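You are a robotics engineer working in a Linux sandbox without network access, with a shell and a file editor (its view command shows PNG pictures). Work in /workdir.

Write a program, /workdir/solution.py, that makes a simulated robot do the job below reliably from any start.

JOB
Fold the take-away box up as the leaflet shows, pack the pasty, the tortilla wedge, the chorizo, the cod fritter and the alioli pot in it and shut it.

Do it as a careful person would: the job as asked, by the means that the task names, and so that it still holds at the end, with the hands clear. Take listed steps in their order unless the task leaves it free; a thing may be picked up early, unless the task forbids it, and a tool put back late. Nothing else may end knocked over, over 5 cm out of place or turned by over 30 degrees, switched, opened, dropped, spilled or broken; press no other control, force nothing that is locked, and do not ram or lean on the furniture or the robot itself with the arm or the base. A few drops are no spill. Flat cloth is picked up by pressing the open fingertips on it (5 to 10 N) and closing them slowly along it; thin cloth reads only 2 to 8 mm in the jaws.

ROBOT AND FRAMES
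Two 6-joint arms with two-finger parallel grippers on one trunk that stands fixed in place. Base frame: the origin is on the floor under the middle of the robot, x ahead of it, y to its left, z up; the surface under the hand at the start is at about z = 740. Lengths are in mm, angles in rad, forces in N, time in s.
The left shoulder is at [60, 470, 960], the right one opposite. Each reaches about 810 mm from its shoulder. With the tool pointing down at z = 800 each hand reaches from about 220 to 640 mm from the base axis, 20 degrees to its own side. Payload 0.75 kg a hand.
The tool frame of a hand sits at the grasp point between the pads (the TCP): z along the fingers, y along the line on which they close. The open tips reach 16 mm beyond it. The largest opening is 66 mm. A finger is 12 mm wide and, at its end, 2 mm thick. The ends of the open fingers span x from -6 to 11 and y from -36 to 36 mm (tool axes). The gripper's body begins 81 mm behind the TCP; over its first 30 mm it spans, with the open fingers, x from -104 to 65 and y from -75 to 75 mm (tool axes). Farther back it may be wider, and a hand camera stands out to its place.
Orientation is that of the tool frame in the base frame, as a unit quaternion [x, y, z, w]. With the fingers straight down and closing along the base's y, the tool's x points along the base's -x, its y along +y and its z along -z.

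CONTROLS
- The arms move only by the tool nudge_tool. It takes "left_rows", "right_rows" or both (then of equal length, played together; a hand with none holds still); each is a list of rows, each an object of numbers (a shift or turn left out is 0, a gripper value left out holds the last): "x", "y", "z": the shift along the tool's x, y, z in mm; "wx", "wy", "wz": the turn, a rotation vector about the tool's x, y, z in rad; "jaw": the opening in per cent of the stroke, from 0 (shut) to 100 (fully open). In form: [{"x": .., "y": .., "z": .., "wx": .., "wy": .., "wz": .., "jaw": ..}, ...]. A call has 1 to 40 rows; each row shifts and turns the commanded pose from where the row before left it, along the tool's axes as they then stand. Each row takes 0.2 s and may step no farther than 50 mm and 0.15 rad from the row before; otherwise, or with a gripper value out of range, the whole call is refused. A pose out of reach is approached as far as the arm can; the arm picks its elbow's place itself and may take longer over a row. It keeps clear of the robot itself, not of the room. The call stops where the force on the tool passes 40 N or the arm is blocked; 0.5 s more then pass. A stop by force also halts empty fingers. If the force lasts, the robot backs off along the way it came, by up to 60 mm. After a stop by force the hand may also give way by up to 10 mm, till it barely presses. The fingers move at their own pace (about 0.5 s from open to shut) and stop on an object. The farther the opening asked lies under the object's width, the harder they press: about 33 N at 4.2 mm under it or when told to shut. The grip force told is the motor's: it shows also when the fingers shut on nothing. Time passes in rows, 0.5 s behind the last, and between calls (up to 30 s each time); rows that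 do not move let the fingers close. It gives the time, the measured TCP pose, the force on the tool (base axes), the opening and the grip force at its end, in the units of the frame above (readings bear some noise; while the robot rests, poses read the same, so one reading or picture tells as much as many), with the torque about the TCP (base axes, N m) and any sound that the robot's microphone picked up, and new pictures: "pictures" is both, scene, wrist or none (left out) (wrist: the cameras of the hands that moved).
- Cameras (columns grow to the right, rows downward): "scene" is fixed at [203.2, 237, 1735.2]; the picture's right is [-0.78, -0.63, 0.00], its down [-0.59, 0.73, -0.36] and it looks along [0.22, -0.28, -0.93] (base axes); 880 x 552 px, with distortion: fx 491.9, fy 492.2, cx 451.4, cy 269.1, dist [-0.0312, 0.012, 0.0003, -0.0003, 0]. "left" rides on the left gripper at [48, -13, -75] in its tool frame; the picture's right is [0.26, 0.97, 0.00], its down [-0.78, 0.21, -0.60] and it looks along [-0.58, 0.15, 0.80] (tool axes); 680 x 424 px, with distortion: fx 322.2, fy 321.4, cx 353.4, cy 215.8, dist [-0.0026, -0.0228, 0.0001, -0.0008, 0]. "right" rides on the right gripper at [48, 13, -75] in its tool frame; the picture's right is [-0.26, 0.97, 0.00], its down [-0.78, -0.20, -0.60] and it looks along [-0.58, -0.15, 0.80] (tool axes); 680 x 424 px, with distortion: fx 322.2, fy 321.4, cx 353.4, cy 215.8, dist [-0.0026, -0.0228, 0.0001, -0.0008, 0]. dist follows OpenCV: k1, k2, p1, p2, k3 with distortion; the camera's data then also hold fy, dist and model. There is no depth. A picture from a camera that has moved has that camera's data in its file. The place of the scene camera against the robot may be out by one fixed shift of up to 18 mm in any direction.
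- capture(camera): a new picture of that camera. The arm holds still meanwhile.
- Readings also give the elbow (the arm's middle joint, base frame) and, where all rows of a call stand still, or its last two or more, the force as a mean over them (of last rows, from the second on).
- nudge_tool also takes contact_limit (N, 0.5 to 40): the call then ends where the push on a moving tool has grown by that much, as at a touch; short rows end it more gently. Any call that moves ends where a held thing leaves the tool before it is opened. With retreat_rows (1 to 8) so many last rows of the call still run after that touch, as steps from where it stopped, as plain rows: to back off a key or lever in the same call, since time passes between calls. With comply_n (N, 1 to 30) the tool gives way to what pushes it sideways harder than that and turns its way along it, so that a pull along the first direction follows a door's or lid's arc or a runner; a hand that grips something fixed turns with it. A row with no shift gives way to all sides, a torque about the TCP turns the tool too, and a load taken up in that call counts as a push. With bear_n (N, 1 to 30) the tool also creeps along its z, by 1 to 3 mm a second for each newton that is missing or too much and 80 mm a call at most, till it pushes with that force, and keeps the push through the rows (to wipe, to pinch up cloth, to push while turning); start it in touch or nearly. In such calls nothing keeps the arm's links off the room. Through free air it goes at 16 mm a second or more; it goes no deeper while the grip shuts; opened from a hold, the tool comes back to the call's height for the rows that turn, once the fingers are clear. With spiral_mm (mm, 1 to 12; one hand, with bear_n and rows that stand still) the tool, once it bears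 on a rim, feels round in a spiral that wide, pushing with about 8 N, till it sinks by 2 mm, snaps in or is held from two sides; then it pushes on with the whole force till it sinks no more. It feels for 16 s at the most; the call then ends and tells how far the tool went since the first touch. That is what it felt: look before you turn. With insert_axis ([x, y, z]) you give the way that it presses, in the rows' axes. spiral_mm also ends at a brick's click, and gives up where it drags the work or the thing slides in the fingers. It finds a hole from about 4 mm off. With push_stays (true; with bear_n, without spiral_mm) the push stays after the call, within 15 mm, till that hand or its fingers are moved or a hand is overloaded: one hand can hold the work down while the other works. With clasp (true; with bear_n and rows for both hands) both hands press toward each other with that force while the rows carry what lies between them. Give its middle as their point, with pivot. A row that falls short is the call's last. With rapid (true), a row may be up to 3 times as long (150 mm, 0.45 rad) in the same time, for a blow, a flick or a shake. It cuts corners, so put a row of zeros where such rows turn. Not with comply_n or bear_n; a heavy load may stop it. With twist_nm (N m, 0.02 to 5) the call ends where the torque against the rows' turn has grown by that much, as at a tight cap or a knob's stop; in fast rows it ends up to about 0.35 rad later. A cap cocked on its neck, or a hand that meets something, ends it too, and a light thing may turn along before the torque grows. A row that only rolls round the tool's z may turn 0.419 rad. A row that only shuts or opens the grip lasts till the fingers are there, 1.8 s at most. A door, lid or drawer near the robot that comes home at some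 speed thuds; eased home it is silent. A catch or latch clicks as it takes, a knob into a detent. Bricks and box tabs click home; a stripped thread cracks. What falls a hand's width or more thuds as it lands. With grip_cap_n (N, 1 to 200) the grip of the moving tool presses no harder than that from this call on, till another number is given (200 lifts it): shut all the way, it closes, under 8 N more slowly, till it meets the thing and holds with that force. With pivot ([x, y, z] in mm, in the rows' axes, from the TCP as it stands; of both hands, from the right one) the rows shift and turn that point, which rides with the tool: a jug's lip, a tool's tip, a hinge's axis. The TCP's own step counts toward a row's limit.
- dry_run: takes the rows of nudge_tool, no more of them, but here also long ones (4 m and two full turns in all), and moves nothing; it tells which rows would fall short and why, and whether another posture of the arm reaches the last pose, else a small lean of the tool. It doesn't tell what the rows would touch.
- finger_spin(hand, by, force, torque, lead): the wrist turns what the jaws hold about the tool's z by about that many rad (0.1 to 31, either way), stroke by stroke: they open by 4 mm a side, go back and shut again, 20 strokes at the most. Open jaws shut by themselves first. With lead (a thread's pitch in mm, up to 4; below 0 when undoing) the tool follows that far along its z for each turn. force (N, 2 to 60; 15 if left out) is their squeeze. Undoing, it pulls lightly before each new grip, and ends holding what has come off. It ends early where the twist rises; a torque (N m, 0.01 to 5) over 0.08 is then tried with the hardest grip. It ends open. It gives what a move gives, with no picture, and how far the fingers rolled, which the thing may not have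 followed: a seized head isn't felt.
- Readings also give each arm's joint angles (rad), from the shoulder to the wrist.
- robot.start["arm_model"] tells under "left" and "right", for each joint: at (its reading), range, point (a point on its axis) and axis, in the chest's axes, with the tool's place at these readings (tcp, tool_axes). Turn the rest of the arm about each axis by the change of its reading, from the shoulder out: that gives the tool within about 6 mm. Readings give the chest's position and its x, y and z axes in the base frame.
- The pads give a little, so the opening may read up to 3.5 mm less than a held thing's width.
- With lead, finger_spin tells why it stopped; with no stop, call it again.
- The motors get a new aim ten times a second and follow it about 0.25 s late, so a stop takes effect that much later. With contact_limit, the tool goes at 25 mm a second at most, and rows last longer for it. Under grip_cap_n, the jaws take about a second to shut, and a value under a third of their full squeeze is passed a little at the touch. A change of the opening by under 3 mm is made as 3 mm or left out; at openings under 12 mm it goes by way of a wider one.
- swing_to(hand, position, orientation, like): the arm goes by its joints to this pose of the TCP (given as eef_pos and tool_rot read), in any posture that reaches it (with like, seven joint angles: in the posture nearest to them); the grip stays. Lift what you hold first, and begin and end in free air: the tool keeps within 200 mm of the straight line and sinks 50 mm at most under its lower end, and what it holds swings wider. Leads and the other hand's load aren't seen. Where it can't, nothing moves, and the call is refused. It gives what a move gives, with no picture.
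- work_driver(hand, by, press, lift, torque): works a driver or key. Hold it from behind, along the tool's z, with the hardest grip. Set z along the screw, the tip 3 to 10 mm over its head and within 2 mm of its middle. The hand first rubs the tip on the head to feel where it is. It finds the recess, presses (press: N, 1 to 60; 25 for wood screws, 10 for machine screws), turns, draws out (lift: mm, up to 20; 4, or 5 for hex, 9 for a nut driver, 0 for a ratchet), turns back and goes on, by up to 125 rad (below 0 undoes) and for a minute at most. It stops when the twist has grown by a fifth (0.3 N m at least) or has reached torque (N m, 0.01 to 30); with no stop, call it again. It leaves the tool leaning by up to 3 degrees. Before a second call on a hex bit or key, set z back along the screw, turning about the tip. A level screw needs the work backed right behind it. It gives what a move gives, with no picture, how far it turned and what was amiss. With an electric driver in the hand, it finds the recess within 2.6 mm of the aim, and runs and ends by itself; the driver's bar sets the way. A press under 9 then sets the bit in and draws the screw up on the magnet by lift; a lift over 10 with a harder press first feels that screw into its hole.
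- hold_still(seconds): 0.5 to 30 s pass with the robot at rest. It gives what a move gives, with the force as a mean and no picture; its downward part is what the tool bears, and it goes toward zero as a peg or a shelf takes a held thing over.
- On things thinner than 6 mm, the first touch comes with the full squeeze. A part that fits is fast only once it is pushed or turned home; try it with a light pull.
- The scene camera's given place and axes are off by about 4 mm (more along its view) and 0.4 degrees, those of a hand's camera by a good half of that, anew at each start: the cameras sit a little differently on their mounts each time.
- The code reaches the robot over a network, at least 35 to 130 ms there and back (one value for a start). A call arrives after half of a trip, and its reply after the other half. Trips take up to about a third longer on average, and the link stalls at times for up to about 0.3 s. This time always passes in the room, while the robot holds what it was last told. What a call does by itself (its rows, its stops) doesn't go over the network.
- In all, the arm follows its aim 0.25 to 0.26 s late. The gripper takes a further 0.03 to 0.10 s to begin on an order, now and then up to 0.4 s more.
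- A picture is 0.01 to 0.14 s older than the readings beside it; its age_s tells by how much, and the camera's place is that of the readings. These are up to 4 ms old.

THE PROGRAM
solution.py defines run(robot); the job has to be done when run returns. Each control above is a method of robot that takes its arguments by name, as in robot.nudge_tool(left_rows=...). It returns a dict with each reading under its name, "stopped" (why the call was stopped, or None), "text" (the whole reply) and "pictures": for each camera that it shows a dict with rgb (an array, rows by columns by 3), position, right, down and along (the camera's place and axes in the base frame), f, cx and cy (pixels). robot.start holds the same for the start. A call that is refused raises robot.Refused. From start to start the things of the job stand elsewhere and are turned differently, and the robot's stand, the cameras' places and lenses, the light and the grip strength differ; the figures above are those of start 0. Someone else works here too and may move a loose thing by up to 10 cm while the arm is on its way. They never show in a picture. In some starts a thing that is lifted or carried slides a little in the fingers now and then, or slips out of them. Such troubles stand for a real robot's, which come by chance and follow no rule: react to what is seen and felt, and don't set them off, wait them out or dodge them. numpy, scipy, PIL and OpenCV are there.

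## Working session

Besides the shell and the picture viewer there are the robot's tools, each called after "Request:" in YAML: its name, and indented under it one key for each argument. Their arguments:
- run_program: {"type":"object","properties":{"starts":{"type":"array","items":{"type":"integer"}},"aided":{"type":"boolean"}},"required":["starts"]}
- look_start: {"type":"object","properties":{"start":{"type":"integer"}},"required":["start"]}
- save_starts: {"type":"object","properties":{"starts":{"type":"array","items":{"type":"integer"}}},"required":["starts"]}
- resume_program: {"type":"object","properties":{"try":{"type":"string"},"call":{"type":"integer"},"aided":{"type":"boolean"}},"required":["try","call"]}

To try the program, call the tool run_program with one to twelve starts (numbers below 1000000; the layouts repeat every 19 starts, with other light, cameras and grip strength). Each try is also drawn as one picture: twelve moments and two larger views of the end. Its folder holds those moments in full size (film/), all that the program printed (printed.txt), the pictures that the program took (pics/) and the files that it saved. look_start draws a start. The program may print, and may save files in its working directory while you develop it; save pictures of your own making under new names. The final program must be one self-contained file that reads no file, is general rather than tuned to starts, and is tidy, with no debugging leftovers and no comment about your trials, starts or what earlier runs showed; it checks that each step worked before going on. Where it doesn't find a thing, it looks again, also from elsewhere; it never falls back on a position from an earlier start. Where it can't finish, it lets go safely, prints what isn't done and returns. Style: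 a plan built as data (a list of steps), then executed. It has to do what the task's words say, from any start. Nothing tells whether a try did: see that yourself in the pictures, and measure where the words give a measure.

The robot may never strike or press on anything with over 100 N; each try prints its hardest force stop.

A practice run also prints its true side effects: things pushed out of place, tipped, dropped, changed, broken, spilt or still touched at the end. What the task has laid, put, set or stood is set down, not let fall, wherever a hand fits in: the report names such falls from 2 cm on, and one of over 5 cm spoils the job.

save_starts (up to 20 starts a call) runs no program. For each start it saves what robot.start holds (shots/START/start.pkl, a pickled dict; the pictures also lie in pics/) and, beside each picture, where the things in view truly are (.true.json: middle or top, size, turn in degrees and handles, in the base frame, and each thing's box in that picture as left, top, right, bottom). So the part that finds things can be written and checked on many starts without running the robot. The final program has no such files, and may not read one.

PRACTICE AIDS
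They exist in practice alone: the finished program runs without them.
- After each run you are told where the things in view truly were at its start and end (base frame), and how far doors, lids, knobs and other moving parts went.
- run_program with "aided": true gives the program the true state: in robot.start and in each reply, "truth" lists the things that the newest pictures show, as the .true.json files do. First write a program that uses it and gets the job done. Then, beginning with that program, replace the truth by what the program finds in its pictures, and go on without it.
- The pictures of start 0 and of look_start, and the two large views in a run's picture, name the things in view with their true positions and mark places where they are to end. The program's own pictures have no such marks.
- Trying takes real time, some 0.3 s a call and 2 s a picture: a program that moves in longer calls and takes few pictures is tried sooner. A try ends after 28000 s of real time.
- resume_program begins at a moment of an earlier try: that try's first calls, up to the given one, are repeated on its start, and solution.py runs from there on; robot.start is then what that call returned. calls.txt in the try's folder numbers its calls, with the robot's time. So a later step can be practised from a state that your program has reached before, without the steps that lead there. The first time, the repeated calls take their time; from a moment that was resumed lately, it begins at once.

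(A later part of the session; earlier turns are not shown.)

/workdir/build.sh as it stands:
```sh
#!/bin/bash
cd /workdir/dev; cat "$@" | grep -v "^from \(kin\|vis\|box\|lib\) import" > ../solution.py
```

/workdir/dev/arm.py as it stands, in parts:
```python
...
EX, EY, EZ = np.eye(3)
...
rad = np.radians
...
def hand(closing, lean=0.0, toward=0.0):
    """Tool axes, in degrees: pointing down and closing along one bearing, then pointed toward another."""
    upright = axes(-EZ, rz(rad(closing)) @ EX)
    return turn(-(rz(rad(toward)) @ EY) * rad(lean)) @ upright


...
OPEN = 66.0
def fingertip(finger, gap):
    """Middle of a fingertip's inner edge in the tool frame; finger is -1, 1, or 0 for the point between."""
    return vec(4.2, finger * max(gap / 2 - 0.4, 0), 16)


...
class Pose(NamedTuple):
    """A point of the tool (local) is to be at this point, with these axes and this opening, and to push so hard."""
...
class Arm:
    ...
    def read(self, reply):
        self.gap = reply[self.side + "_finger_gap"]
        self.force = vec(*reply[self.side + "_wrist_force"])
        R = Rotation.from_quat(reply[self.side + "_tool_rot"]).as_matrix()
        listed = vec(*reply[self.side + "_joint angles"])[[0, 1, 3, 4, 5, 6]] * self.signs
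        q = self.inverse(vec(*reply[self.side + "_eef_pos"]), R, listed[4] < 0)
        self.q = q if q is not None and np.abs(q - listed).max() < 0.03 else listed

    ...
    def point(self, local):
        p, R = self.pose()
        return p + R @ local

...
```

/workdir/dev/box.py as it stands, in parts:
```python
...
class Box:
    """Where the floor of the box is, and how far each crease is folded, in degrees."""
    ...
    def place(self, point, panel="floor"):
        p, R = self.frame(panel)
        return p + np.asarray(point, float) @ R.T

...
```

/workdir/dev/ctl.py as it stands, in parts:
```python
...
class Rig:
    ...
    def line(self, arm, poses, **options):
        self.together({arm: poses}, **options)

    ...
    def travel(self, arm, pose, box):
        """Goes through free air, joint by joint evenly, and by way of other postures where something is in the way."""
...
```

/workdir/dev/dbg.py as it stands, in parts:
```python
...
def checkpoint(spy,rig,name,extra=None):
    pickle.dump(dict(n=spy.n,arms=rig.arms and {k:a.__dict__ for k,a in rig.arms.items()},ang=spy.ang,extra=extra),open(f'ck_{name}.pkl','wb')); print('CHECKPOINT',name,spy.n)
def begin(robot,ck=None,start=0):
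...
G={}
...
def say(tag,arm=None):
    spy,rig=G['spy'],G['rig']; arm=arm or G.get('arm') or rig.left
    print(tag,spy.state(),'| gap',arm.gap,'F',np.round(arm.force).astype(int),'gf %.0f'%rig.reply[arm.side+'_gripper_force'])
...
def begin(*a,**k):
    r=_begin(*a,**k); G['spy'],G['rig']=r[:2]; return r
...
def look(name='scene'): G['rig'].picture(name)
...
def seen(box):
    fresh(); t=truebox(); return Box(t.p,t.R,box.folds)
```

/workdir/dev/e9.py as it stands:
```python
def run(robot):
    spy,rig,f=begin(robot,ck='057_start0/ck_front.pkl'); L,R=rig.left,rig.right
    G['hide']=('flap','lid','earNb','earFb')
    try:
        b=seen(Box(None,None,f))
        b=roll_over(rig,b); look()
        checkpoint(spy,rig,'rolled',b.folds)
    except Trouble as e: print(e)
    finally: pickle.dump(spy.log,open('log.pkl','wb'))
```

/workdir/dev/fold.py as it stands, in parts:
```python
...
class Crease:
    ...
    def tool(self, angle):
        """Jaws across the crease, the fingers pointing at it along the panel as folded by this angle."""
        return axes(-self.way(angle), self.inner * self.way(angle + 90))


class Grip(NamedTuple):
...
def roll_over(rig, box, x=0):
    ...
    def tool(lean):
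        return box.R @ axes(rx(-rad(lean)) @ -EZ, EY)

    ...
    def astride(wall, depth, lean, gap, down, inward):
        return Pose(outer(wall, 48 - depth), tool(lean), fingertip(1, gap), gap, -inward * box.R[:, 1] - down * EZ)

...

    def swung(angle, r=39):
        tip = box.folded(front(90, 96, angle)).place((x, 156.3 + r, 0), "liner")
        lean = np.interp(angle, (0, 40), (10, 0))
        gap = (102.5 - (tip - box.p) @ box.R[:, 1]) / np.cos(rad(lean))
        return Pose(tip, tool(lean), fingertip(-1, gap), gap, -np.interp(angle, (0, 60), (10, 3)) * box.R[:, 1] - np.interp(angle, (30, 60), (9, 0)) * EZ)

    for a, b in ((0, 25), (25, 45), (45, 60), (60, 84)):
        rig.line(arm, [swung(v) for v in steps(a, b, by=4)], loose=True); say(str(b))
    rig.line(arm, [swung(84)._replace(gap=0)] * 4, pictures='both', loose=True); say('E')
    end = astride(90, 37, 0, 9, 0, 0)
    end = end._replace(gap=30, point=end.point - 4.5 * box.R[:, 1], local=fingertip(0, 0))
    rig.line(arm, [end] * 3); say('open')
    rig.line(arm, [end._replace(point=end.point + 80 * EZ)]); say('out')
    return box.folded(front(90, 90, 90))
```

View /workdir/view/a.png

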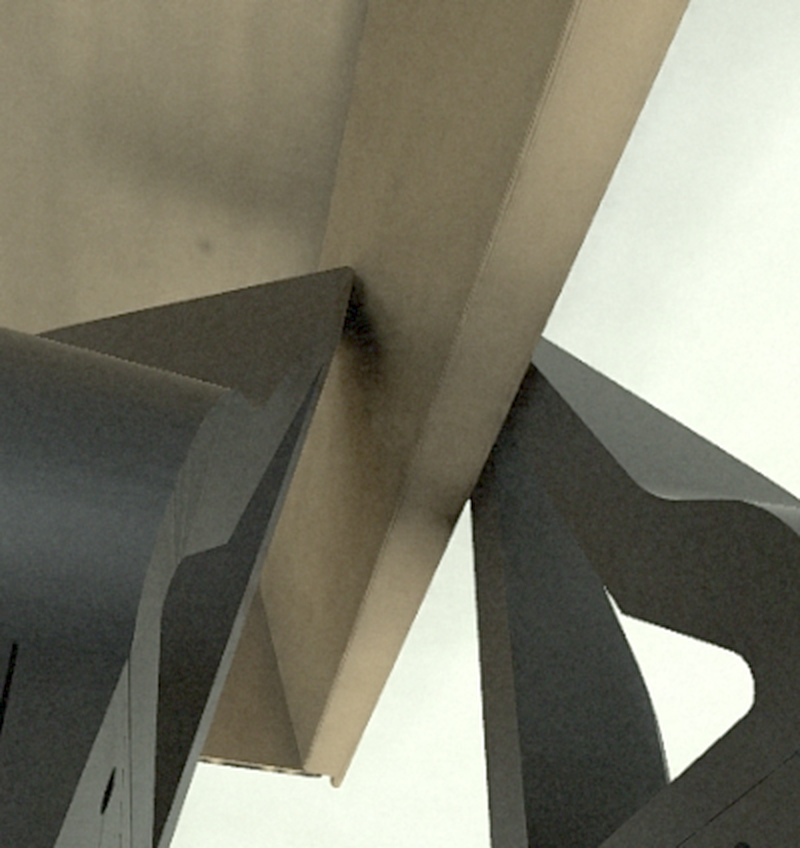

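```bash
cd /workdir; for r in 052 056; do echo $r; grep -E "front=|stop" runs/${r}_start0/printed.txt | sed -E 's/box \[[^]]*\] y[-0-9]+ t[0-9]+ //; s/(flap|lid|earNf|sideN)=[0-9]+ //g' | cut -c1-130 | tail -22; done; cat rect.py | head -30; cat dev/cal1.py | head -70
```

```text
052
shut #81 front=5 top=13 earFf=84 inner=14 | gap 2.0 F [0 0 5] gf 33
laid #82 front=4 top=14 earFf=84 inner=48 | gap 2.0 F [-8 -2  5] gf 33
liner #83 front=18 top=14 earFf=84 inner=66 | gap 1.7 F [-1  5  0] gf 33
rim #84 sideF=79 front=34 top=14 earFf=84 inner=99 | gap 1.7 F [-4 12  6] gf 33
hem #85 sideF=79 front=14 top=12 earFf=84 inner=121 | gap 2.0 F [-1 11  8] gf 33
wall #87 sideF=79 front=62 top=5 earFf=84 inner=84 | gap 2.0 F [-5 11  8] gf 33
free #89 front=32 earFf=84 inner=69 | gap 29.7 F [ 0  1 -6] gf 0
front #90 front=32 earFf=84 inner=69 | gap 29.7 F [ 0  0 -5] gf 0
A #92 sideF=79 front=73 earFf=85 inner=69 | gap 66.1 F [-6  8  2] gf 1
A2 #93 sideF=78 front=36 earFf=84 inner=69 | gap 47.3 F [-5 -1  3] gf 0
B #94 sideF=78 front=43 earFf=84 inner=69 | gap 41.4 F [ 7  1 -6] gf 1
B2 #95 sideF=78 front=51 earFf=84 inner=71 | gap 37.5 F [ 3  2 -5] gf 0
C #96 sideF=78 front=68 earFf=84 inner=70 | gap 29.1 F [-4  2  0] gf 6
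stopped in row 6 (left hand): the held thing left the tool; the commanded pose is now the measured one
056
shut #83 front=4 top=13 earFf=84 inner=15 | gap 2.0 F [1 2 5] gf 34
laid #84 front=23 top=27 earFf=84 inner=17 | gap 2.0 F [-7  4  5] gf 33
(25, 36, 16, 14, 0) #85 front=26 top=33 earFf=84 inner=17 | gap 1.7 F [8 7 0] gf 33
(2, 34, 66, 16, 2) #88 front=3 top=23 earFf=84 inner=76 | gap 2.0 F [-2  9  0] gf 33
(3, 80, 64, 16, 0) #89 sideF=80 front=8 top=31 earFf=84 inner=108 | gap 1.7 F [-5 12  8] gf 33
(25, 62, 52, 10, 0) #90 sideF=80 front=24 top=27 earFf=84 inner=88 | gap 1.7 F [9 1 0] gf 33
(66, 44, 36, 10, 0) #91 sideF=80 front=59 top=22 earFf=84 inner=66 | gap 2.0 F [-5 10  7] gf 33
(34, 42, 34, 0, 0) #92 front=35 top=16 earFf=84 inner=60 | gap 1.7 F [ 8 -2 -5] gf 33
free #93 front=27 top=14 earFf=84 inner=54 | gap 29.7 F [ 0  0 -6] gf 0
A #96 sideF=79 front=88 top=14 earFf=89 inner=54 | gap 66.1 F [-4  6 -2] gf 1
A2 #97 sideF=79 front=83 top=14 earFf=88 inner=54 | gap 66.1 F [-7  2  4] gf 1
A3 #98 sideF=79 front=90 top=14 earFf=92 inner=55 | gap 38.9 F [-5  0  4] gf 1
B #99 sideF=80 front=91 top=19 earFf=93 inner=80 | gap 38.9 F [-3  3  1] gf 0
C #100 sideF=81 front=91 top=17 earFf=92 inner=96 | gap 36.1 F [-12   6  24] gf 5
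D #101 sideF=83 front=89 top=20 earFf=89 inner=106 | gap 31.4 F [-16   7  35] gf 29
stopped in row 3 (left hand): the force on the tool passed its limit at 40 N (the readings are from after the stop); the commanded
import numpy as np, cv2, pickle, json
def proj(p,P):
    P=np.asarray(P,float); d=P-np.asarray(p['position'])
    x=d@np.asarray(p['right']); y=d@np.asarray(p['down']); z=d@np.asarray(p['along'])
    x=x/z;y=y/z;k1,k2,p1,p2,k3=p.get('dist',[0]*5); r2=x*x+y*y
    k=1+k1*r2+k2*r2*r2+k3*r2**3
    xd=x*k+2*p1*x*y+p2*(r2+2*x*x); yd=y*k+p1*(r2+2*y*y)+2*p2*x*y
    return np.stack([p['f']*xd+p['cx'],p.get('fy',p['f'])*yd+p['cy']],-1)
def plane_view(p,o,ex,ey,w,h,s):
    u,v=np.meshgrid(np.arange(int(w*s))/s,np.arange(int(h*s))/s)
    P=np.asarray(o)+u[...,None]*np.asarray(ex)+v[...,None]*np.asarray(ey)
    uv=proj(p,P).astype(np.float32)
    return cv2.remap(p['rgb'],uv[...,0],uv[...,1],cv2.INTER_CUBIC)
import sys; sys.path.insert(0,'/workdir')
from kin import *
import cv2
from rect import proj, plane_view
from scipy.optimize import least_squares
from scipy.ndimage import map_coordinates
HALF=[(0,203),(37,203),(38,206),(70,206),(71,203),(91,203),(93,150),(97,149.5),(97,102),(99,102),(99,158),(133,158),(143,138),(143,100),(144.5,100),(144.5,-100),(143,-100),(143,-134),(133,-154),(99,-154),(99,-102),(96.5,-102),(96.5,-149.5),(92,-154),(105,-160.5),(116,-171),(132,-198),(132,-321),(94,-336),(94,-342.5),(89,-342.5),(76,-382.5),(0,-382.5)]
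def outline(half=HALF,step=6):
    P=[];N=[];I=[]
    for sx in (1,-1):
        for k,(a,b) in enumerate(zip(half[:-1],half[1:])):
            a=np.array(a,float);b=np.array(b,float);L=np.linalg.norm(b-a)
            if L<15 or (abs(a[0]-98)<2.1 and abs(b[0]-98)<2.1): continue
            d=(b-a)/L; n=np.array([-d[1],d[0]])
            for t in np.arange(3,L-2,step):
                p=a+d*t; P.append([p[0]*sx,p[1],0]); N.append([n[0]*sx,n[1],0]); I.append(k)
    return np.array(P),np.array(N),np.array(I)
def camof(p):
    R=np.stack([p['right'],p['down'],p['along']],1); u,s,v=np.linalg.svd(R); return np.array(p['position'],float),u@v
def withpose(p,c,R):
    q=dict(p); q.update(position=c,right=R[:,0],down=R[:,1],along=R[:,2]); return q
def fit(p,Bc,BR,half=HALF,T=3.0):
    P0,N0,I=outline(half); P=P0@BR.T+Bc; N=N0@BR.T
    c,R=camof(p); img=p['rgb'].astype(np.float32); H,W=img.shape[:2]
    blue=cv2.GaussianBlur(img[...,2],(0,0),0.7); sm=cv2.GaussianBlur(img,(0,0),1.2); chroma=(sm[...,0]-sm[...,2])/(sm.sum(2)+1); lum=sm.mean(2)
    top=np.percentile(lum,95)
    for rng,sc in ((45,10),(30,6),(15,3),(8,1.5),(4,0.7),(3,0.4)):
        q=withpose(p,c,R); face=((c-P)*N).sum(1)>0; Q=P+EZ*np.where(face,0,T)[:,None]
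        uv=proj(q,Q); tg=proj(q,Q+np.cross(EZ,N))-uv; n=np.stack([tg[:,1],-tg[:,0]],1); n/=np.linalg.norm(n,axis=1)[:,None]; n*=np.sign(((proj(q,Q+N)-uv)*n).sum(1))[:,None]
        d=(Q-c)@R; ok=(d[:,2]>20)&(np.hypot(d[:,0],d[:,1])<1.4*d[:,2])
        s=np.arange(-rng,rng+.01,0.5); S=uv[:,None]+n[:,None]*s[None,:,None]
        def at(im,o): X=S+n[:,None]*o; return map_coordinates(im,[X[...,1],X[...,0]],order=1,cval=np.nan)
        g=at(blue,.7)-at(blue,-.7); good=(at(chroma,-5)-at(chroma,4)>0.06)&(at(lum,-5)>0.3*top)&(at(lum,4)>0.45*top)
        g=np.where(good&np.isfinite(g),g,0); gg=g*(1-0.5*np.abs(s)/rng); k=np.clip(gg.argmax(1),1,len(s)-2); r=np.arange(len(k))
        a,b,e=g[r,k-1],g[r,k],g[r,k+1]; ok&=(b>0.06*top)&(a>0)&(e>0)
        off=s[k]+0.5*np.clip(0.5*(a-e)/np.minimum(a-2*b+e,-1e-6),-1,1); tgt=uv+n*off[:,None]
        if ok.sum()<25: return None
        f=lambda x:np.r_[((proj(withpose(p,c+x[:3],rot(x[3:]/200)@R),Q[ok])-tgt[ok])*n[ok]).sum(1)]
        o=least_squares(lambda x:np.r_[f(x),x*0.02*sc],np.zeros(6),loss='cauchy',f_scale=sc); x=o.x; res=f(x); c=c+x[:3]; R=rot(x[3:]/200)@R
    scale=np.abs(((proj(q,Q+N)-uv)*n).sum(1))
    J=o.jac[:-6]; cov=np.linalg.inv(J.T@J+1e-9*np.eye(6))
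    return dict(c=c,R=R,res=res,mm=-res/scale[ok],seg=I[ok],face=face[ok],n=ok.sum(),cov=cov,Q=Q[ok],tgt=tgt[ok],nn=n[ok],P0=P0[ok],N0=N0[ok])
def load(run):
    L=pickle.load(open(f'/workdir/runs/{run}/log.pkl','rb'))
    b=[t for t in L[0]['r']['truth'] if t['name']=='take-away box'][0]
    return L,np.r_[b['centre'][:2],740.],Rz(np.radians(b['yaw']-180))
if __name__=='__main__':
    out={}; segs={}; acc=0;wt=0
    for run in ['004_start0','004_start13','004_start16']:
        L,Bc,BR=load(run); out[run]=[]
        for e in L:
            if not e['tag'].startswith('cal'): continue
            h=e['tag'][4:]; p=e['r']['pictures'][h]; F=fit(p,Bc,BR)
            if F is None: continue
            c,R=camof(p); F.update(h=h,q=qread(h,e['r']),c0=c,R0=R,e={k:v for k,v in e['r'].items() if k!='pictures'},cmd=e['cmd'][h]); out[run].append(F)
            if run=='004_start0': print(h,F['n'],np.median(abs(F['res'])).round(2),(F['c']-c).round(1),np.degrees(rotvec(F['R']@R.T)).round(1),np.sqrt(np.diag(F['cov']))[:3].round(1))
            if np.median(abs(F['res']))<0.6 and F['n']>80:
                for k,v,f in zip(F['seg'],F['mm'],F['face']): segs.setdefault((k,f),[]).append(v)
                q=withpose(p,F['c'],F['R']); X,Y=BR[:,0],BR[:,1]
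                im=plane_view(q,Bc+3*EZ+160*X+220*Y,-Y,-X,620,320,2.5).astype(float); w=(im.mean(2)>60)*1.0; w=cv2.erode(w,np.ones((3,3)))
                u,v=np.meshgrid(np.arange(1550)/2.5,np.arange(800)/2.5); d=Bc+160*X+220*Y-u[...,None]*Y-v[...,None]*X-F['c']; dd=np.linalg.norm(d,axis=2)
                w*=((d@F['R'][:,2])>0.6*dd)*(200/dd)**4*(abs(d[...,2])/dd)**4
                acc=acc+im*w[...,None]; wt=wt+w
    for k in sorted({k for k,f in segs}): print(HALF[k],HALF[k+1],[(round(float(np.median(segs[(k,f)])),2),len(segs[(k,f)])) for f in (False,True) if (k,f) in segs])
    pickle.dump(out,open('cal1.pkl','wb'))
    im=(acc/(wt[...,None]+1e-9)).astype(np.uint8).copy()
    for sx in (1,-1): cv2.polylines(im,[np.array([[(220-y)*2.5*16,(160-sx*x)*2.5*16] for x,y in HALF],np.int32)],False,(255,0,0),1,cv2.LINE_AA,4) if sx==1 else 0
    cv2.imwrite('../view/a.png',im[...,::-1])
```

```bash
cd /workdir/dev; cp ../view/a.png /tmp/old.png; timeout 300 python3 cal1.py > /tmp/cal1.txt; tail -22 /tmp/cal1.txt | head -8; python3 - <<'E'
import cv2,numpy as np
im=cv2.imread('/workdir/view/a.png')
# y=220-u/2.5, x=160-v/2.5
c=im[:,0:400]
c=cv2.resize(c[150:650],None,fx=2.4,fy=2.4,interpolation=cv2.INTER_CUBIC)
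for y in (90,95,100,105,150,156,203,206):
    u=int(((220-y)*2.5+0.5)*2.4); cv2.line(c,(u,0),(u,14),(255,0,0),1); cv2.putText(c,str(y),(u-12,28+(y%2)*14),0,0.4,(255,0,0))
cv2.imwrite('/workdir/view/b.png',c)
for x in (54,-54):
    v=int((160-x)*2.5); p=im[v-15:v+15,:,0].mean(0)
    print([(round(220-u/2.5,1),int(p[u])) for u in range(300,330,1)])
E
```

```text
right 49 0.12 [ 2.7 -3.  -5.5] [-0.  -0.  -3.1] [5.4 3.1 3.5]
right 72 0.17 [11.6  2.   3.1] [ 0.2  2.7 -2.8] [3.4 1.7 0.8]
right 181 0.12 [-3.   3.3  3.1] [ 0.2  1.3 -3.1] [1.2 0.4 0.9]
right 65 0.26 [7.  3.5 1.2] [ 0.2  1.7 -3.2] [4.9 4.2 1.4]
right 154 0.16 [-4.   3.1 -1.1] [ 0.4  1.4 -3.5] [0.6 0.4 0.9]
(0, 203) (37, 203) [(-0.04, 312), (-0.03, 19)]
(38, 206) (70, 206) [(-0.1, 248), (0.01, 15)]
(71, 203) (91, 203) [(-0.04, 158), (0.01, 9)]
[(100.0, 86), (99.6, 87), (99.2, 88), (98.8, 89), (98.4, 90), (98.0, 89), (97.6, 89), (97.2, 92), (96.8, 100), (96.4, 107), (96.0, 112), (95.6, 115), (95.2, 118), (94.8, 118), (94.4, 118), (94.0, 116), (93.6, 113), (93.2, 108), (92.8, 104), (92.4, 100), (92.0, 97), (91.6, 95), (91.2, 94), (90.8, 93), (90.4, 93), (90.0, 93), (89.6, 92), (89.2, 92), (88.8, 92), (88.4, 92)]
[(100.0, 85), (99.6, 86), (99.2, 87), (98.8, 88), (98.4, 90), (98.0, 91), (97.6, 94), (97.2, 96), (96.8, 98), (96.4, 101), (96.0, 105), (95.6, 109), (95.2, 110), (94.8, 111), (94.4, 108), (94.0, 104), (93.6, 100), (93.2, 96), (92.8, 94), (92.4, 93), (92.0, 94), (91.6, 94), (91.2, 93), (90.8, 93), (90.4, 93), (90.0, 92), (89.6, 92), (89.2, 92), (88.8, 92), (88.4, 92)]/workdir/rect.py:12: RuntimeWarning: overflow encountered in cast
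  uv=proj(p,P).astype(np.float32)
```

View /workdir/view/b.png

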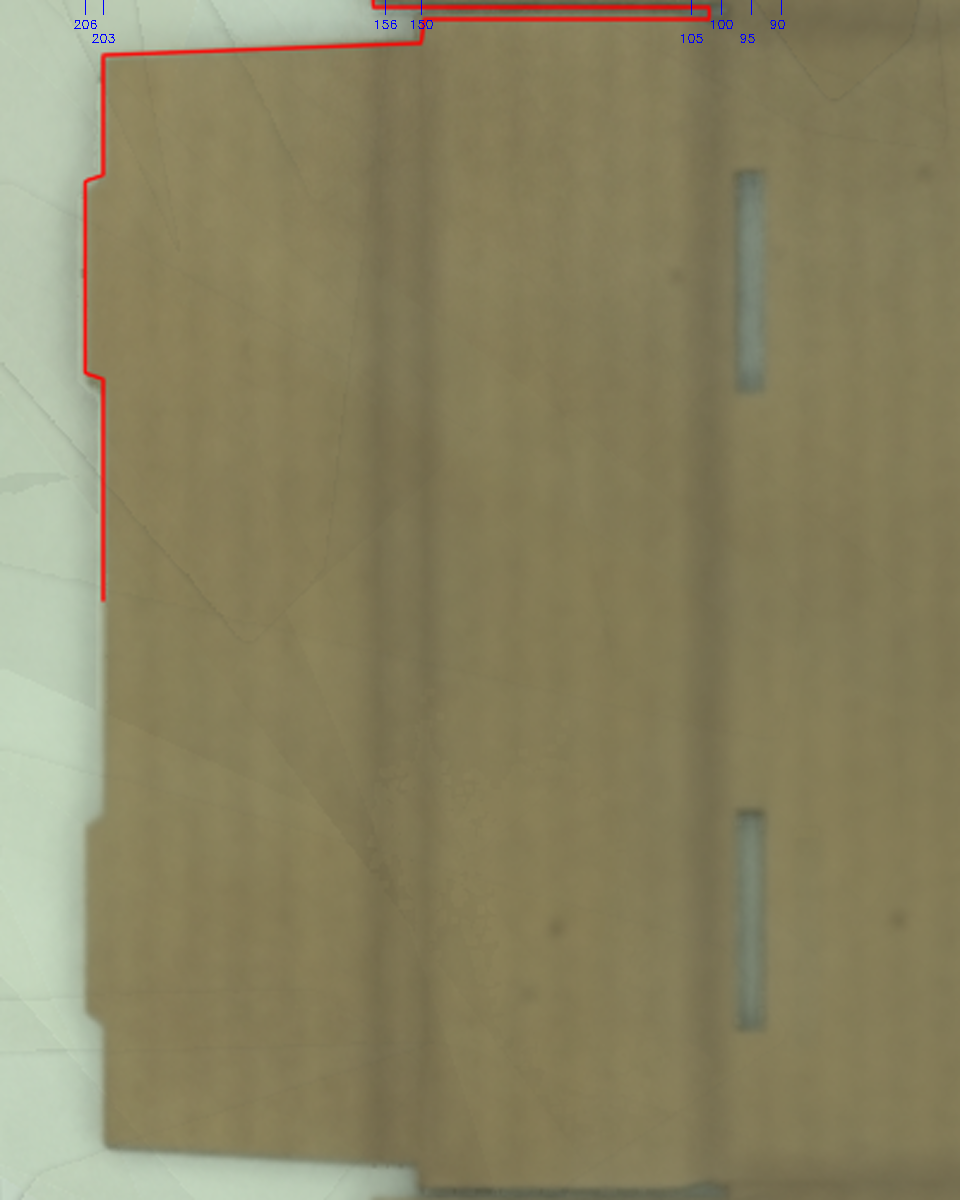

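```bash
cd /workdir/dev; python3 - <<'E'
s=open('fold.py').read()
a=s.index("    def swung("); b=s.index("    end = astride(")
new='''    def swung(y, z, lean, down, inward, gap=None):
        tip = box.place((x, y, z))
        g = (103 - y) * np.cos(rad(lean)) + max(-lean - 5.5, 0) * 0.017 * (49.5 - z)
        return Pose(tip, tool(lean), fingertip(-1, g), g if gap is None else gap, -inward * box.R[:, 1] - down * EZ)

    keys = [(54.5, 47, 10, 5, 10), (54, 30, 0, 10, 8), (55, 15, -7, 12, 7), (57, 3.5, -7, 12, 7), (70, 3.5, -7, 4, 5), (80, 3.5, -7, 1, 4), (93, 3.5, -7, 0, 3)]
    for a, b in zip(keys, keys[1:]):
        rig.line(arm, [swung(*values) for values in np.linspace(a, b, 6)[1:]], loose=True); say(str(b))
    rig.line(arm, [swung(*keys[-1], gap=0)] * 6, pictures='both', loose=True); say('E')
'''
s=s[:a]+new+s[b:]
open('fold.py','w').write(s)
E
../build.sh arm.py ctl.py box.py fold.py dbg.py e9.py
```

```text
(no output)
```

Request:
resume_program:
  try: "057_start0"
  call: 94
  aided: true

```text
start 0: the program ran to its end; ended at 287 s after 19 calls; force stops 0; side effects: tapas box front is still touched; tapas box flap is still touched; tapas box inner is still touched; picture: runs/060_start0/film.png
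truly, at the start (base frame, mm): take-away box middle [458.0, 229.0, 741.0], turned 180.0 degrees; pasty middle [328.0, -305.0, 754.0], turned -86.0 degrees; take-away box inside top [458.0, 227.0, 743.0], turned 180.0 degrees; tortilla wedge middle [390.0, -305.0, 757.0], turned -90.0 degrees; chorizo middle [452.0, -305.0, 756.0], turned -96.0 degrees; cod fritter middle [510.0, -305.0, 758.0], turned -82.0 degrees; alioli pot middle [572.0, -305.0, 759.0], turned -90.0 degrees; black order tray middle [450.0, -305.0, 746.0], turned -90.0 degrees; take-away box right back ear middle [338.0, 104.0, 741.0], turned to 0.0 degrees (shut 90.0, open 0.0); take-away box right lid wing middle [347.0, -20.0, 741.0], turned to 0.0 degrees (shut 90.0, open 0.0); take-away box lid flap middle [458.0, -133.0, 741.0], turned to 0.0 degrees (shut 90.0, open 0.0); take-away box back wall middle [458.0, 103.0, 741.0], turned to -0.0 degrees (shut 90.0, open 0.0); take-away box lid middle [458.0, -17.0, 741.0], turned to 0.0 degrees (shut 90.0, open 0.0); take-away box right side middle [338.0, 229.0, 741.0], turned to 0.0 degrees (shut 90.0, open 0.0); take-away box left lid wing middle [569.0, -21.0, 741.0], turned to 0.0 degrees (shut 90.0, open 0.0); take-away box left back ear middle [578.0, 104.0, 741.0], turned to 0.0 degrees (shut 90.0, open 0.0)
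truly, at the end (base frame, mm): take-away box middle [402.0, 317.0, 795.0], turned 180.0 degrees; pasty middle [328.0, -305.0, 754.0], turned -86.0 degrees; take-away box inside top [402.0, 315.0, 796.0], turned 180.0 degrees; tortilla wedge middle [390.0, -305.0, 757.0], turned -90.0 degrees; cod fritter middle [510.0, -305.0, 758.0], turned -82.0 degrees; alioli pot middle [572.0, -305.0, 759.0], turned -90.0 degrees; take-away box lid flap middle [400.0, 28.0, 911.0], turned to 13.2 degrees (shut 90.0, open 0.0); take-away box front wall middle [403.0, 420.0, 849.0], turned to 57.7 degrees (shut 90.0, open 0.0); take-away box wall top middle [403.0, 423.0, 874.0], turned to 73.6 degrees (shut 90.0, open 0.0); take-away box inner wall middle [403.0, 398.0, 883.0], turned to 12.4 degrees (shut 90.0, open 0.0); take-away box left front ear middle [475.0, 405.0, 852.0], turned to 84.1 degrees (shut 90.0, open 0.0); take-away box right front ear middle [332.0, 405.0, 853.0], turned to 86.1 degrees (shut 90.0, open 0.0); take-away box lid middle [400.0, 106.0, 825.0], turned to 54.9 degrees (shut 90.0, open 0.0); take-away box left side middle [502.0, 309.0, 816.0], turned to 80.6 degrees (shut 90.0, open 0.0); take-away box right side middle [302.0, 311.0, 819.0], turned to 82.1 degrees (shut 90.0, open 0.0); take-away box left lid wing middle [511.0, 102.0, 826.0], turned to 0.0 degrees (shut 90.0, open 0.0)
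truly, parts that move: take-away box right back ear turns from 90 (shut) to 0 (open) degrees: 0 at the start, 0 to 86.9 on the way, 86.9 at the end; take-away box right lid wing turns from 90 (shut) to 0 (open) degrees: 0 at the start, 0 to 0 on the way, 0 at the end; take-away box lid flap turns from 90 (shut) to 0 (open) degrees: 0 at the start, 0 to 13.2 on the way, 13.2 at the end; take-away box back wall turns from 90 (shut) to 0 (open) degrees: -0 at the start, -0 to -0 on the way, -0 at the end; take-away box lid turns from 90 (shut) to 0 (open) degrees: 0 at the start, 0 to 54.9 on the way, 54.9 at the end; take-away box right side turns from 90 (shut) to 0 (open) degrees: 0 at the start, 0 to 90.8 on the way, 82.1 at the end; take-away box left lid wing turns from 90 (shut) to 0 (open) degrees: 0 at the start, 0 to 0 on the way, 0 at the end; take-away box left back ear turns from 90 (shut) to 0 (open) degrees: 0 at the start, 0 to 84.2 on the way, 84.2 at the end
A #97 box [403, 302, 741] y-180 t0 sideN=81 sideF=79 front=74 top=70 earFf=86 earNf=86 | gap 66.1 F [ 0  4 -4] gf 0
(80, 8, 52, 66.0, 2, 7) #98 box [402, 302, 742] y-180 t0 sideN=81 sideF=79 front=76 top=67 earFf=87 earNf=87 | gap 66.1 F [-5  2  3] gf 0
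(80, 8, 52, 42, 2, 6) #99 box [402, 302, 741] y-180 t0 sideN=81 sideF=79 front=78 top=67 earFf=88 earNf=87 | gap 42.3 F [-6  0  5] gf 0
(77, 8, 10, 42, 7, 2) #100 box [402, 302, 741] y-180 t0 sideN=91 sideF=91 front=83 top=96 earFf=102 earNf=99 inner=7 | gap 42.3 F [-2  1  5] gf 0
(90, 8, 10, 42, 7, 12) #101 box [402, 302, 742] y-180 t0 sideN=90 sideF=90 front=91 top=89 earFf=103 earNf=100 inner=4 | gap 42.8 F [-3  6 -1] gf 2
(90, 8, 40, 50, 2, 12) #102 box [402, 302, 742] y-179 t0 sideN=87 sideF=87 front=91 top=70 earFf=95 earNf=94 | gap 51.2 F [-5  4  3] gf 1
(90, 9, 10, 48, 5, 10) #103 box [402, 302, 741] y-179 t0 sideN=89 sideF=89 front=91 top=90 earFf=95 earNf=94 inner=7 | gap 48.7 F [ 0  4 -3] gf 2
(54, 30, 0, 10, 8) #104 box [402, 302, 741] y-179 t0 sideN=91 sideF=91 front=91 top=99 earFf=93 earNf=93 inner=21 | gap 48.7 F [-6  5  7] gf 1
(55, 15, -7, 12, 7) #105 box [402, 302, 741] y-179 t0 sideN=91 sideF=91 front=91 top=98 earFf=92 earNf=92 inner=16 | gap 47.6 F [-2  3  5] gf 4
(57, 3.5, -7, 12, 7) #106 box [402, 302, 741] y-179 t0 sideN=88 sideF=88 front=90 top=71 earFf=90 earNf=90 inner=7 | gap 46.8 F [-5  4 23] gf 1
(70, 3.5, -7, 4, 5) #107 box [403, 302, 741] y-180 t0 sideN=88 sideF=88 front=88 top=71 earFf=89 earNf=89 inner=9 | gap 40.6 F [ 6 -1 -1] gf 32
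(80, 3.5, -7, 1, 4) #108 box [403, 304, 741] y-180 t0 sideN=87 sideF=87 front=86 top=71 earFf=89 earNf=89 inner=10 | gap 40.6 F [ 6 -3 -1] gf 32
(93, 3.5, -7, 0, 3) #109 box [404, 308, 742] y180 t0 sideN=86 sideF=86 front=85 top=72 earFf=89 earNf=89 inner=11 | gap 40.6 F [ 6 -4 -1] gf 32
E #110 box [404, 309, 741] y180 t0 sideN=86 sideF=86 front=85 top=72 earFf=89 inner=11 | gap 40.6 F [ 5 -3 -2] gf 31
open #111 box [403, 311, 744] y179 t1 sideN=83 sideF=83 front=72 top=77 earFf=86 inner=12 | gap 40.3 F [ 9 -2 -5] gf 32
out #112 box [402, 317, 795] y180 t18 sideN=82 sideF=81 front=58 top=74 earFf=84 inner=12 | gap 40.3 F [ 0  1 -5] gf 32
CHECKPOINT rolled 113
```

```bash
cd /workdir/dev; python3 - <<'E'
s=open('fold.py').read()
s=s.replace("keys = [(54.5, 47, 10, 5, 10), (54, 30, 0, 10, 8), (55, 15, -7, 12, 7), (57, 3.5, -7, 12, 7), (70, 3.5, -7, 4, 5), (80, 3.5, -7, 1, 4), (93, 3.5, -7, 0, 3)]",
"keys = [(55.5, 47, 10, 5, 10), (58, 34, 2, 12, 8), (62, 25, -4, 16, 7), (68, 18, -7, 16, 6), (73, 12, -7, 14, 6), (74, 4, -7, 12, 6), (82, 4, -7, 2, 4), (93, 4, -7, 0, 3)]")
s=s.replace("np.linspace(a, b, 6)[1:]], loose=True); say(str(b))","np.linspace(a, b, 5)[1:]], loose=True); say(str(b)); print('    tip', (arm.point(fingertip(-1, arm.gap)) - box.p) @ box.R)")
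open('fold.py','w').write(s)
E
../build.sh arm.py ctl.py box.py fold.py dbg.py e9.py
```

```text
(no output)
```

Request:
resume_program:
  try: "057_start0"
  call: 94
  aided: true

```text
start 0: the program ran to its end; ended at 295 s after 24 calls; force stops 0; side effects: tapas box flap is still touched; picture: runs/061_start0/film.png
truly, at the start (base frame, mm): take-away box middle [458.0, 229.0, 741.0], turned 180.0 degrees; pasty middle [328.0, -305.0, 754.0], turned -86.0 degrees; take-away box inside top [458.0, 227.0, 743.0], turned 180.0 degrees; tortilla wedge middle [390.0, -305.0, 757.0], turned -90.0 degrees; chorizo middle [452.0, -305.0, 756.0], turned -96.0 degrees; cod fritter middle [510.0, -305.0, 758.0], turned -82.0 degrees; alioli pot middle [572.0, -305.0, 759.0], turned -90.0 degrees; black order tray middle [450.0, -305.0, 746.0], turned -90.0 degrees; take-away box right back ear middle [338.0, 104.0, 741.0], turned to 0.0 degrees (shut 90.0, open 0.0); take-away box right lid wing middle [347.0, -20.0, 741.0], turned to 0.0 degrees (shut 90.0, open 0.0); take-away box lid flap middle [458.0, -133.0, 741.0], turned to 0.0 degrees (shut 90.0, open 0.0); take-away box back wall middle [458.0, 103.0, 741.0], turned to -0.0 degrees (shut 90.0, open 0.0); take-away box lid middle [458.0, -17.0, 741.0], turned to 0.0 degrees (shut 90.0, open 0.0); take-away box right side middle [338.0, 229.0, 741.0], turned to 0.0 degrees (shut 90.0, open 0.0); take-away box left lid wing middle [569.0, -21.0, 741.0], turned to 0.0 degrees (shut 90.0, open 0.0); take-away box left back ear middle [578.0, 104.0, 741.0], turned to 0.0 degrees (shut 90.0, open 0.0)
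truly, at the end (base frame, mm): take-away box middle [409.0, 301.0, 741.0], turned -180.0 degrees; pasty middle [328.0, -305.0, 754.0], turned -86.0 degrees; take-away box inside top [409.0, 300.0, 743.0], turned -180.0 degrees; tortilla wedge middle [390.0, -305.0, 757.0], turned -90.0 degrees; chorizo middle [452.0, -305.0, 756.0], turned -96.0 degrees; alioli pot middle [572.0, -305.0, 759.0], turned -90.0 degrees; take-away box lid flap middle [409.0, 22.0, 913.0], turned to 7.4 degrees (shut 90.0, open 0.0); take-away box wall top middle [409.0, 400.0, 791.0], turned to 70.0 degrees (shut 90.0, open 0.0); take-away box inner wall middle [409.0, 396.0, 768.0], turned to 108.1 degrees (shut 90.0, open 0.0); take-away box front wall middle [409.0, 403.0, 766.0], turned to 89.7 degrees (shut 90.0, open 0.0); take-away box left front ear middle [477.0, 400.0, 766.0], turned to 89.6 degrees (shut 90.0, open 0.0); take-away box lid middle [409.0, 92.0, 820.0], turned to 48.1 degrees (shut 90.0, open 0.0); take-away box left lid wing middle [520.0, 90.0, 823.0], turned to 0.0 degrees (shut 90.0, open 0.0); take-away box left side middle [506.0, 301.0, 766.0], turned to 88.3 degrees (shut 90.0, open 0.0); take-away box right side middle [312.0, 301.0, 766.0], turned to 88.3 degrees (shut 90.0, open 0.0); take-away box right lid wing middle [298.0, 90.0, 823.0], turned to 0.0 degrees (shut 90.0, open 0.0)
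truly, parts that move: take-away box right back ear turns from 90 (shut) to 0 (open) degrees: 0 at the start, 0 to 0 on the way, 0 at the end; take-away box right lid wing turns from 90 (shut) to 0 (open) degrees: 0 at the start, 0 to 0 on the way, 0 at the end; take-away box lid flap turns from 90 (shut) to 0 (open) degrees: 0 at the start, 0 to 7.7 on the way, 7.4 at the end; take-away box back wall turns from 90 (shut) to 0 (open) degrees: -0 at the start, -0 to -0 on the way, -0 at the end; take-away box lid turns from 90 (shut) to 0 (open) degrees: 0 at the start, 0 to 52.7 on the way, 48.1 at the end; take-away box right side turns from 90 (shut) to 0 (open) degrees: 0 at the start, 0 to 90.9 on the way, 88.3 at the end; take-away box left lid wing turns from 90 (shut) to 0 (open) degrees: 0 at the start, 0 to 0 on the way, 0 at the end; take-away box left back ear turns from 90 (shut) to 0 (open) degrees: 0 at the start, 0 to 0 on the way, 0 at the end
41] y-180 t0 sideN=81 sideF=79 front=75 top=70 earFf=87 earNf=86 | gap 66.1 F [-1  4 -4] gf 0
(80, 8, 52, 66.0, 2, 7) #98 box [402, 302, 742] y-180 t0 sideN=81 sideF=79 front=76 top=67 earFf=87 earNf=87 | gap 66.1 F [-5  1  3] gf 0
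(80, 8, 52, 42, 2, 6) #99 box [402, 302, 741] y-180 t0 sideN=81 sideF=79 front=78 top=67 earFf=88 earNf=87 | gap 42.3 F [-6  0  5] gf 0
(77, 8, 10, 42, 7, 2) #100 box [402, 302, 741] y-180 t0 sideN=91 sideF=91 front=83 top=96 earFf=103 earNf=100 inner=7 | gap 42.3 F [-3  1  5] gf 0
(90, 8, 10, 42, 7, 12) #101 box [402, 302, 742] y-180 t0 sideN=90 sideF=90 front=91 top=89 earFf=101 earNf=100 inner=4 | gap 42.8 F [-1  6 -1] gf 2
(90, 8, 40, 50, 2, 12) #102 box [402, 302, 742] y-179 t0 sideN=88 sideF=88 front=91 top=70 earFf=93 earNf=93 | gap 51.2 F [-6  4  3] gf 1
(90, 9, 10, 48, 5, 10) #103 box [402, 302, 742] y-179 t0 sideN=89 sideF=89 front=91 top=90 earFf=93 earNf=93 inner=6 | gap 48.7 F [-1  4 -3] gf 2
(58, 34, 2, 12, 8) #104 box [402, 302, 741] y-179 t0 sideN=90 sideF=90 front=91 top=99 earFf=92 earNf=92 inner=19 | gap 46.2 F [-5  4  8] gf 1
    tip [-1.  53.6 31. ]
(62, 25, -4, 16, 7) #105 box [402, 302, 741] y-179 t0 sideN=90 sideF=90 front=90 top=99 earFf=91 earNf=91 inner=36 | gap 39.8 F [-3  3  7] gf 2
    tip [-3.1 60.7 20.2]
(68, 18, -7, 16, 6) #107 box [401, 302, 742] y-179 t0 sideN=90 sideF=90 front=90 top=98 earFf=90 earNf=90 inner=49 | gap 34.4 F [ 4  1 -2] gf 3
    tip [-5.7 66.9 12.2]
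(73, 12, -7, 14, 6) #108 box [404, 301, 741] y-179 t0 sideN=90 sideF=90 front=90 top=98 earFf=90 earNf=90 inner=53 | gap 31.1 F [0 1 7] gf 3
    tip [-2.4 69.5 11.7]
(74, 4, -7, 12, 6) #111 box [404, 301, 741] y-179 t0 sideN=90 sideF=90 front=89 top=97 earFf=90 earNf=90 inner=58 | gap 29.7 F [-6  4  5] gf 4
    tip [-1.6 70.8  4.4]
(82, 4, -7, 2, 4) #112 box [407, 300, 743] y-180 t1 sideN=89 sideF=89 front=89 top=88 earFf=90 earNf=90 inner=75 | gap 23.5 F [ 1  0 -4] gf 14
    tip [ 1.4 76.1  8.3]
(93, 4, -7, 0, 3) #114 box [409, 300, 743] y180 t1 sideN=88 sideF=88 front=90 top=72 earFf=90 earNf=90 inner=108 | gap 8.7 F [ 4 -1  2] gf 27
    tip [ 4.5 89.8  9.4]
E #115 box [409, 300, 743] y-180 t1 sideN=88 sideF=88 front=90 top=72 earFf=90 inner=108 | gap 8.7 F [2 0 2] gf 33
open #116 box [409, 301, 741] y-180 t0 sideN=88 sideF=88 front=90 top=70 earFf=90 inner=108 | gap 29.7 F [ 7 -4 -4] gf 0
out #117 box [409, 301, 741] y-180 t0 sideN=88 sideF=88 front=90 top=70 earFf=90 inner=108 | gap 29.7 F [ 0  0 -6] gf 0
CHECKPOINT rolled 118
```

```bash
cd /workdir/dev; cat >> fold.py <<'E'


def press_home(rig, box):
    arm = rig.left

    def pose(z, press=0):
        return Pose(box.place((0, 95.5, z)), box.R @ hand(0), gap=OPEN, push=-press * EZ)

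    rig.travel(arm, pose(95), box)
    rig.line(arm, [pose(60), pose(53)], step=6); say('touch')
    for press in (10, 20, 28, 34):
        rig.line(arm, [pose(51, press)]); say(str(press))
    rig.line(arm, [pose(53), pose(62), pose(110)], step=15); say('off')
E
cat > e9.py <<'E'
def run(robot):
    spy,rig,f=begin(robot,ck='061_start0/ck_rolled.pkl'); L,R=rig.left,rig.right
    G['hide']=('flap','lid','earNb','earFb')
    try:
        b=seen(Box(None,None,f))
        press_home(rig,b); look()
        checkpoint(spy,rig,'home',b.folds)
    except Trouble as e: print(e)
    finally: pickle.dump(spy.log,open('log.pkl','wb'))
E
../build.sh arm.py ctl.py box.py fold.py dbg.py e9.py
```

```text
(no output)
```

Request:
resume_program:
  try: "061_start0"
  call: 118
  aided: true

```text
start 0: the program ran to its end; ended at 308 s after 9 calls; force stops 0; side effects: tapas box flap is still touched; picture: runs/062_start0/film.png
truly, at the start (base frame, mm): take-away box middle [458.0, 229.0, 741.0], turned 180.0 degrees; pasty middle [328.0, -305.0, 754.0], turned -86.0 degrees; take-away box inside top [458.0, 227.0, 743.0], turned 180.0 degrees; tortilla wedge middle [390.0, -305.0, 757.0], turned -90.0 degrees; chorizo middle [452.0, -305.0, 756.0], turned -96.0 degrees; cod fritter middle [510.0, -305.0, 758.0], turned -82.0 degrees; alioli pot middle [572.0, -305.0, 759.0], turned -90.0 degrees; black order tray middle [450.0, -305.0, 746.0], turned -90.0 degrees; take-away box right back ear middle [338.0, 104.0, 741.0], turned to 0.0 degrees (shut 90.0, open 0.0); take-away box right lid wing middle [347.0, -20.0, 741.0], turned to 0.0 degrees (shut 90.0, open 0.0); take-away box lid flap middle [458.0, -133.0, 741.0], turned to 0.0 degrees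 (shut 90.0, open 0.0); take-away box back wall middle [458.0, 103.0, 741.0], turned to -0.0 degrees (shut 90.0, open 0.0); take-away box lid middle [458.0, -17.0, 741.0], turned to 0.0 degrees (shut 90.0, open 0.0); take-away box right side middle [338.0, 229.0, 741.0], turned to 0.0 degrees (shut 90.0, open 0.0); take-away box left lid wing middle [569.0, -21.0, 741.0], turned to 0.0 degrees (shut 90.0, open 0.0); take-away box left back ear middle [578.0, 104.0, 741.0], turned to 0.0 degrees (shut 90.0, open 0.0)
truly, at the end (base frame, mm): take-away box middle [408.0, 302.0, 741.0], turned -180.0 degrees; pasty middle [328.0, -305.0, 754.0], turned -86.0 degrees; take-away box inside top [408.0, 300.0, 743.0], turned -180.0 degrees; tortilla wedge middle [390.0, -305.0, 757.0], turned -90.0 degrees; chorizo middle [452.0, -305.0, 756.0], turned -96.0 degrees; alioli pot middle [572.0, -305.0, 759.0], turned -90.0 degrees; take-away box lid flap middle [409.0, 22.0, 913.0], turned to 7.4 degrees (shut 90.0, open 0.0); take-away box wall top middle [408.0, 400.0, 791.0], turned to 70.4 degrees (shut 90.0, open 0.0); take-away box inner wall middle [408.0, 396.0, 768.0], turned to 106.7 degrees (shut 90.0, open 0.0); take-away box front wall middle [408.0, 403.0, 766.0], turned to 89.6 degrees (shut 90.0, open 0.0); take-away box left front ear middle [476.0, 400.0, 766.0], turned to 89.6 degrees (shut 90.0, open 0.0); take-away box lid middle [409.0, 92.0, 821.0], turned to 47.5 degrees (shut 90.0, open 0.0); take-away box right front ear middle [340.0, 400.0, 766.0], turned to 89.6 degrees (shut 90.0, open 0.0); take-away box left lid wing middle [520.0, 90.0, 823.0], turned to 0.0 degrees (shut 90.0, open 0.0); take-away box left side middle [506.0, 302.0, 766.0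], turned to 88.3 degrees (shut 90.0, open 0.0); take-away box right lid wing middle [298.0, 90.0, 823.0], turned to 0.0 degrees (shut 90.0, open 0.0)
truly, parts that move: take-away box right back ear turns from 90 (shut) to 0 (open) degrees: 0 at the start, 0 to 0 on the way, 0 at the end; take-away box right lid wing turns from 90 (shut) to 0 (open) degrees: 0 at the start, 0 to 0 on the way, 0 at the end; take-away box lid flap turns from 90 (shut) to 0 (open) degrees: 0 at the start, 0 to 7.7 on the way, 7.4 at the end; take-away box back wall turns from 90 (shut) to 0 (open) degrees: -0 at the start, -0 to -0 on the way, -0 at the end; take-away box lid turns from 90 (shut) to 0 (open) degrees: 0 at the start, 0 to 52.7 on the way, 47.5 at the end; take-away box right side turns from 90 (shut) to 0 (open) degrees: 0 at the start, 0 to 90.9 on the way, 88.4 at the end; take-away box left lid wing turns from 90 (shut) to 0 (open) degrees: 0 at the start, 0 to 0 on the way, 0 at the end; take-away box left back ear turns from 90 (shut) to 0 (open) degrees: 0 at the start, 0 to 0 on the way, 0 at the end
touch #121 box [409, 301, 741] y-180 t0 sideN=88 sideF=88 front=90 top=70 earFf=90 earNf=90 inner=108 | gap 65.8 F [2 0 4] gf 0
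10 #122 box [409, 301, 741] y-180 t0 sideN=88 sideF=88 front=90 top=70 earFf=90 earNf=90 inner=107 | gap 65.2 F [-3  2 11] gf 0
20 #123 box [409, 301, 741] y-180 t0 sideN=88 sideF=88 front=90 top=70 earFf=90 earNf=90 inner=107 | gap 65.2 F [ 0  1 19] gf 0
28 #124 box [409, 301, 741] y-180 t0 sideN=88 sideF=88 front=90 top=71 earFf=90 earNf=90 inner=107 | gap 65.2 F [-1  1 23] gf 0
34 #125 box [409, 301, 741] y-180 t0 sideN=88 sideF=88 front=90 top=71 earFf=90 earNf=90 inner=107 | gap 65.2 F [ 2  1 30] gf 0
off #126 box [408, 302, 741] y-180 t0 sideF=88 front=90 top=70 earFf=90 earNf=90 inner=107 | gap 65.8 F [ 0  1 -7] gf 0
CHECKPOINT home 127
```

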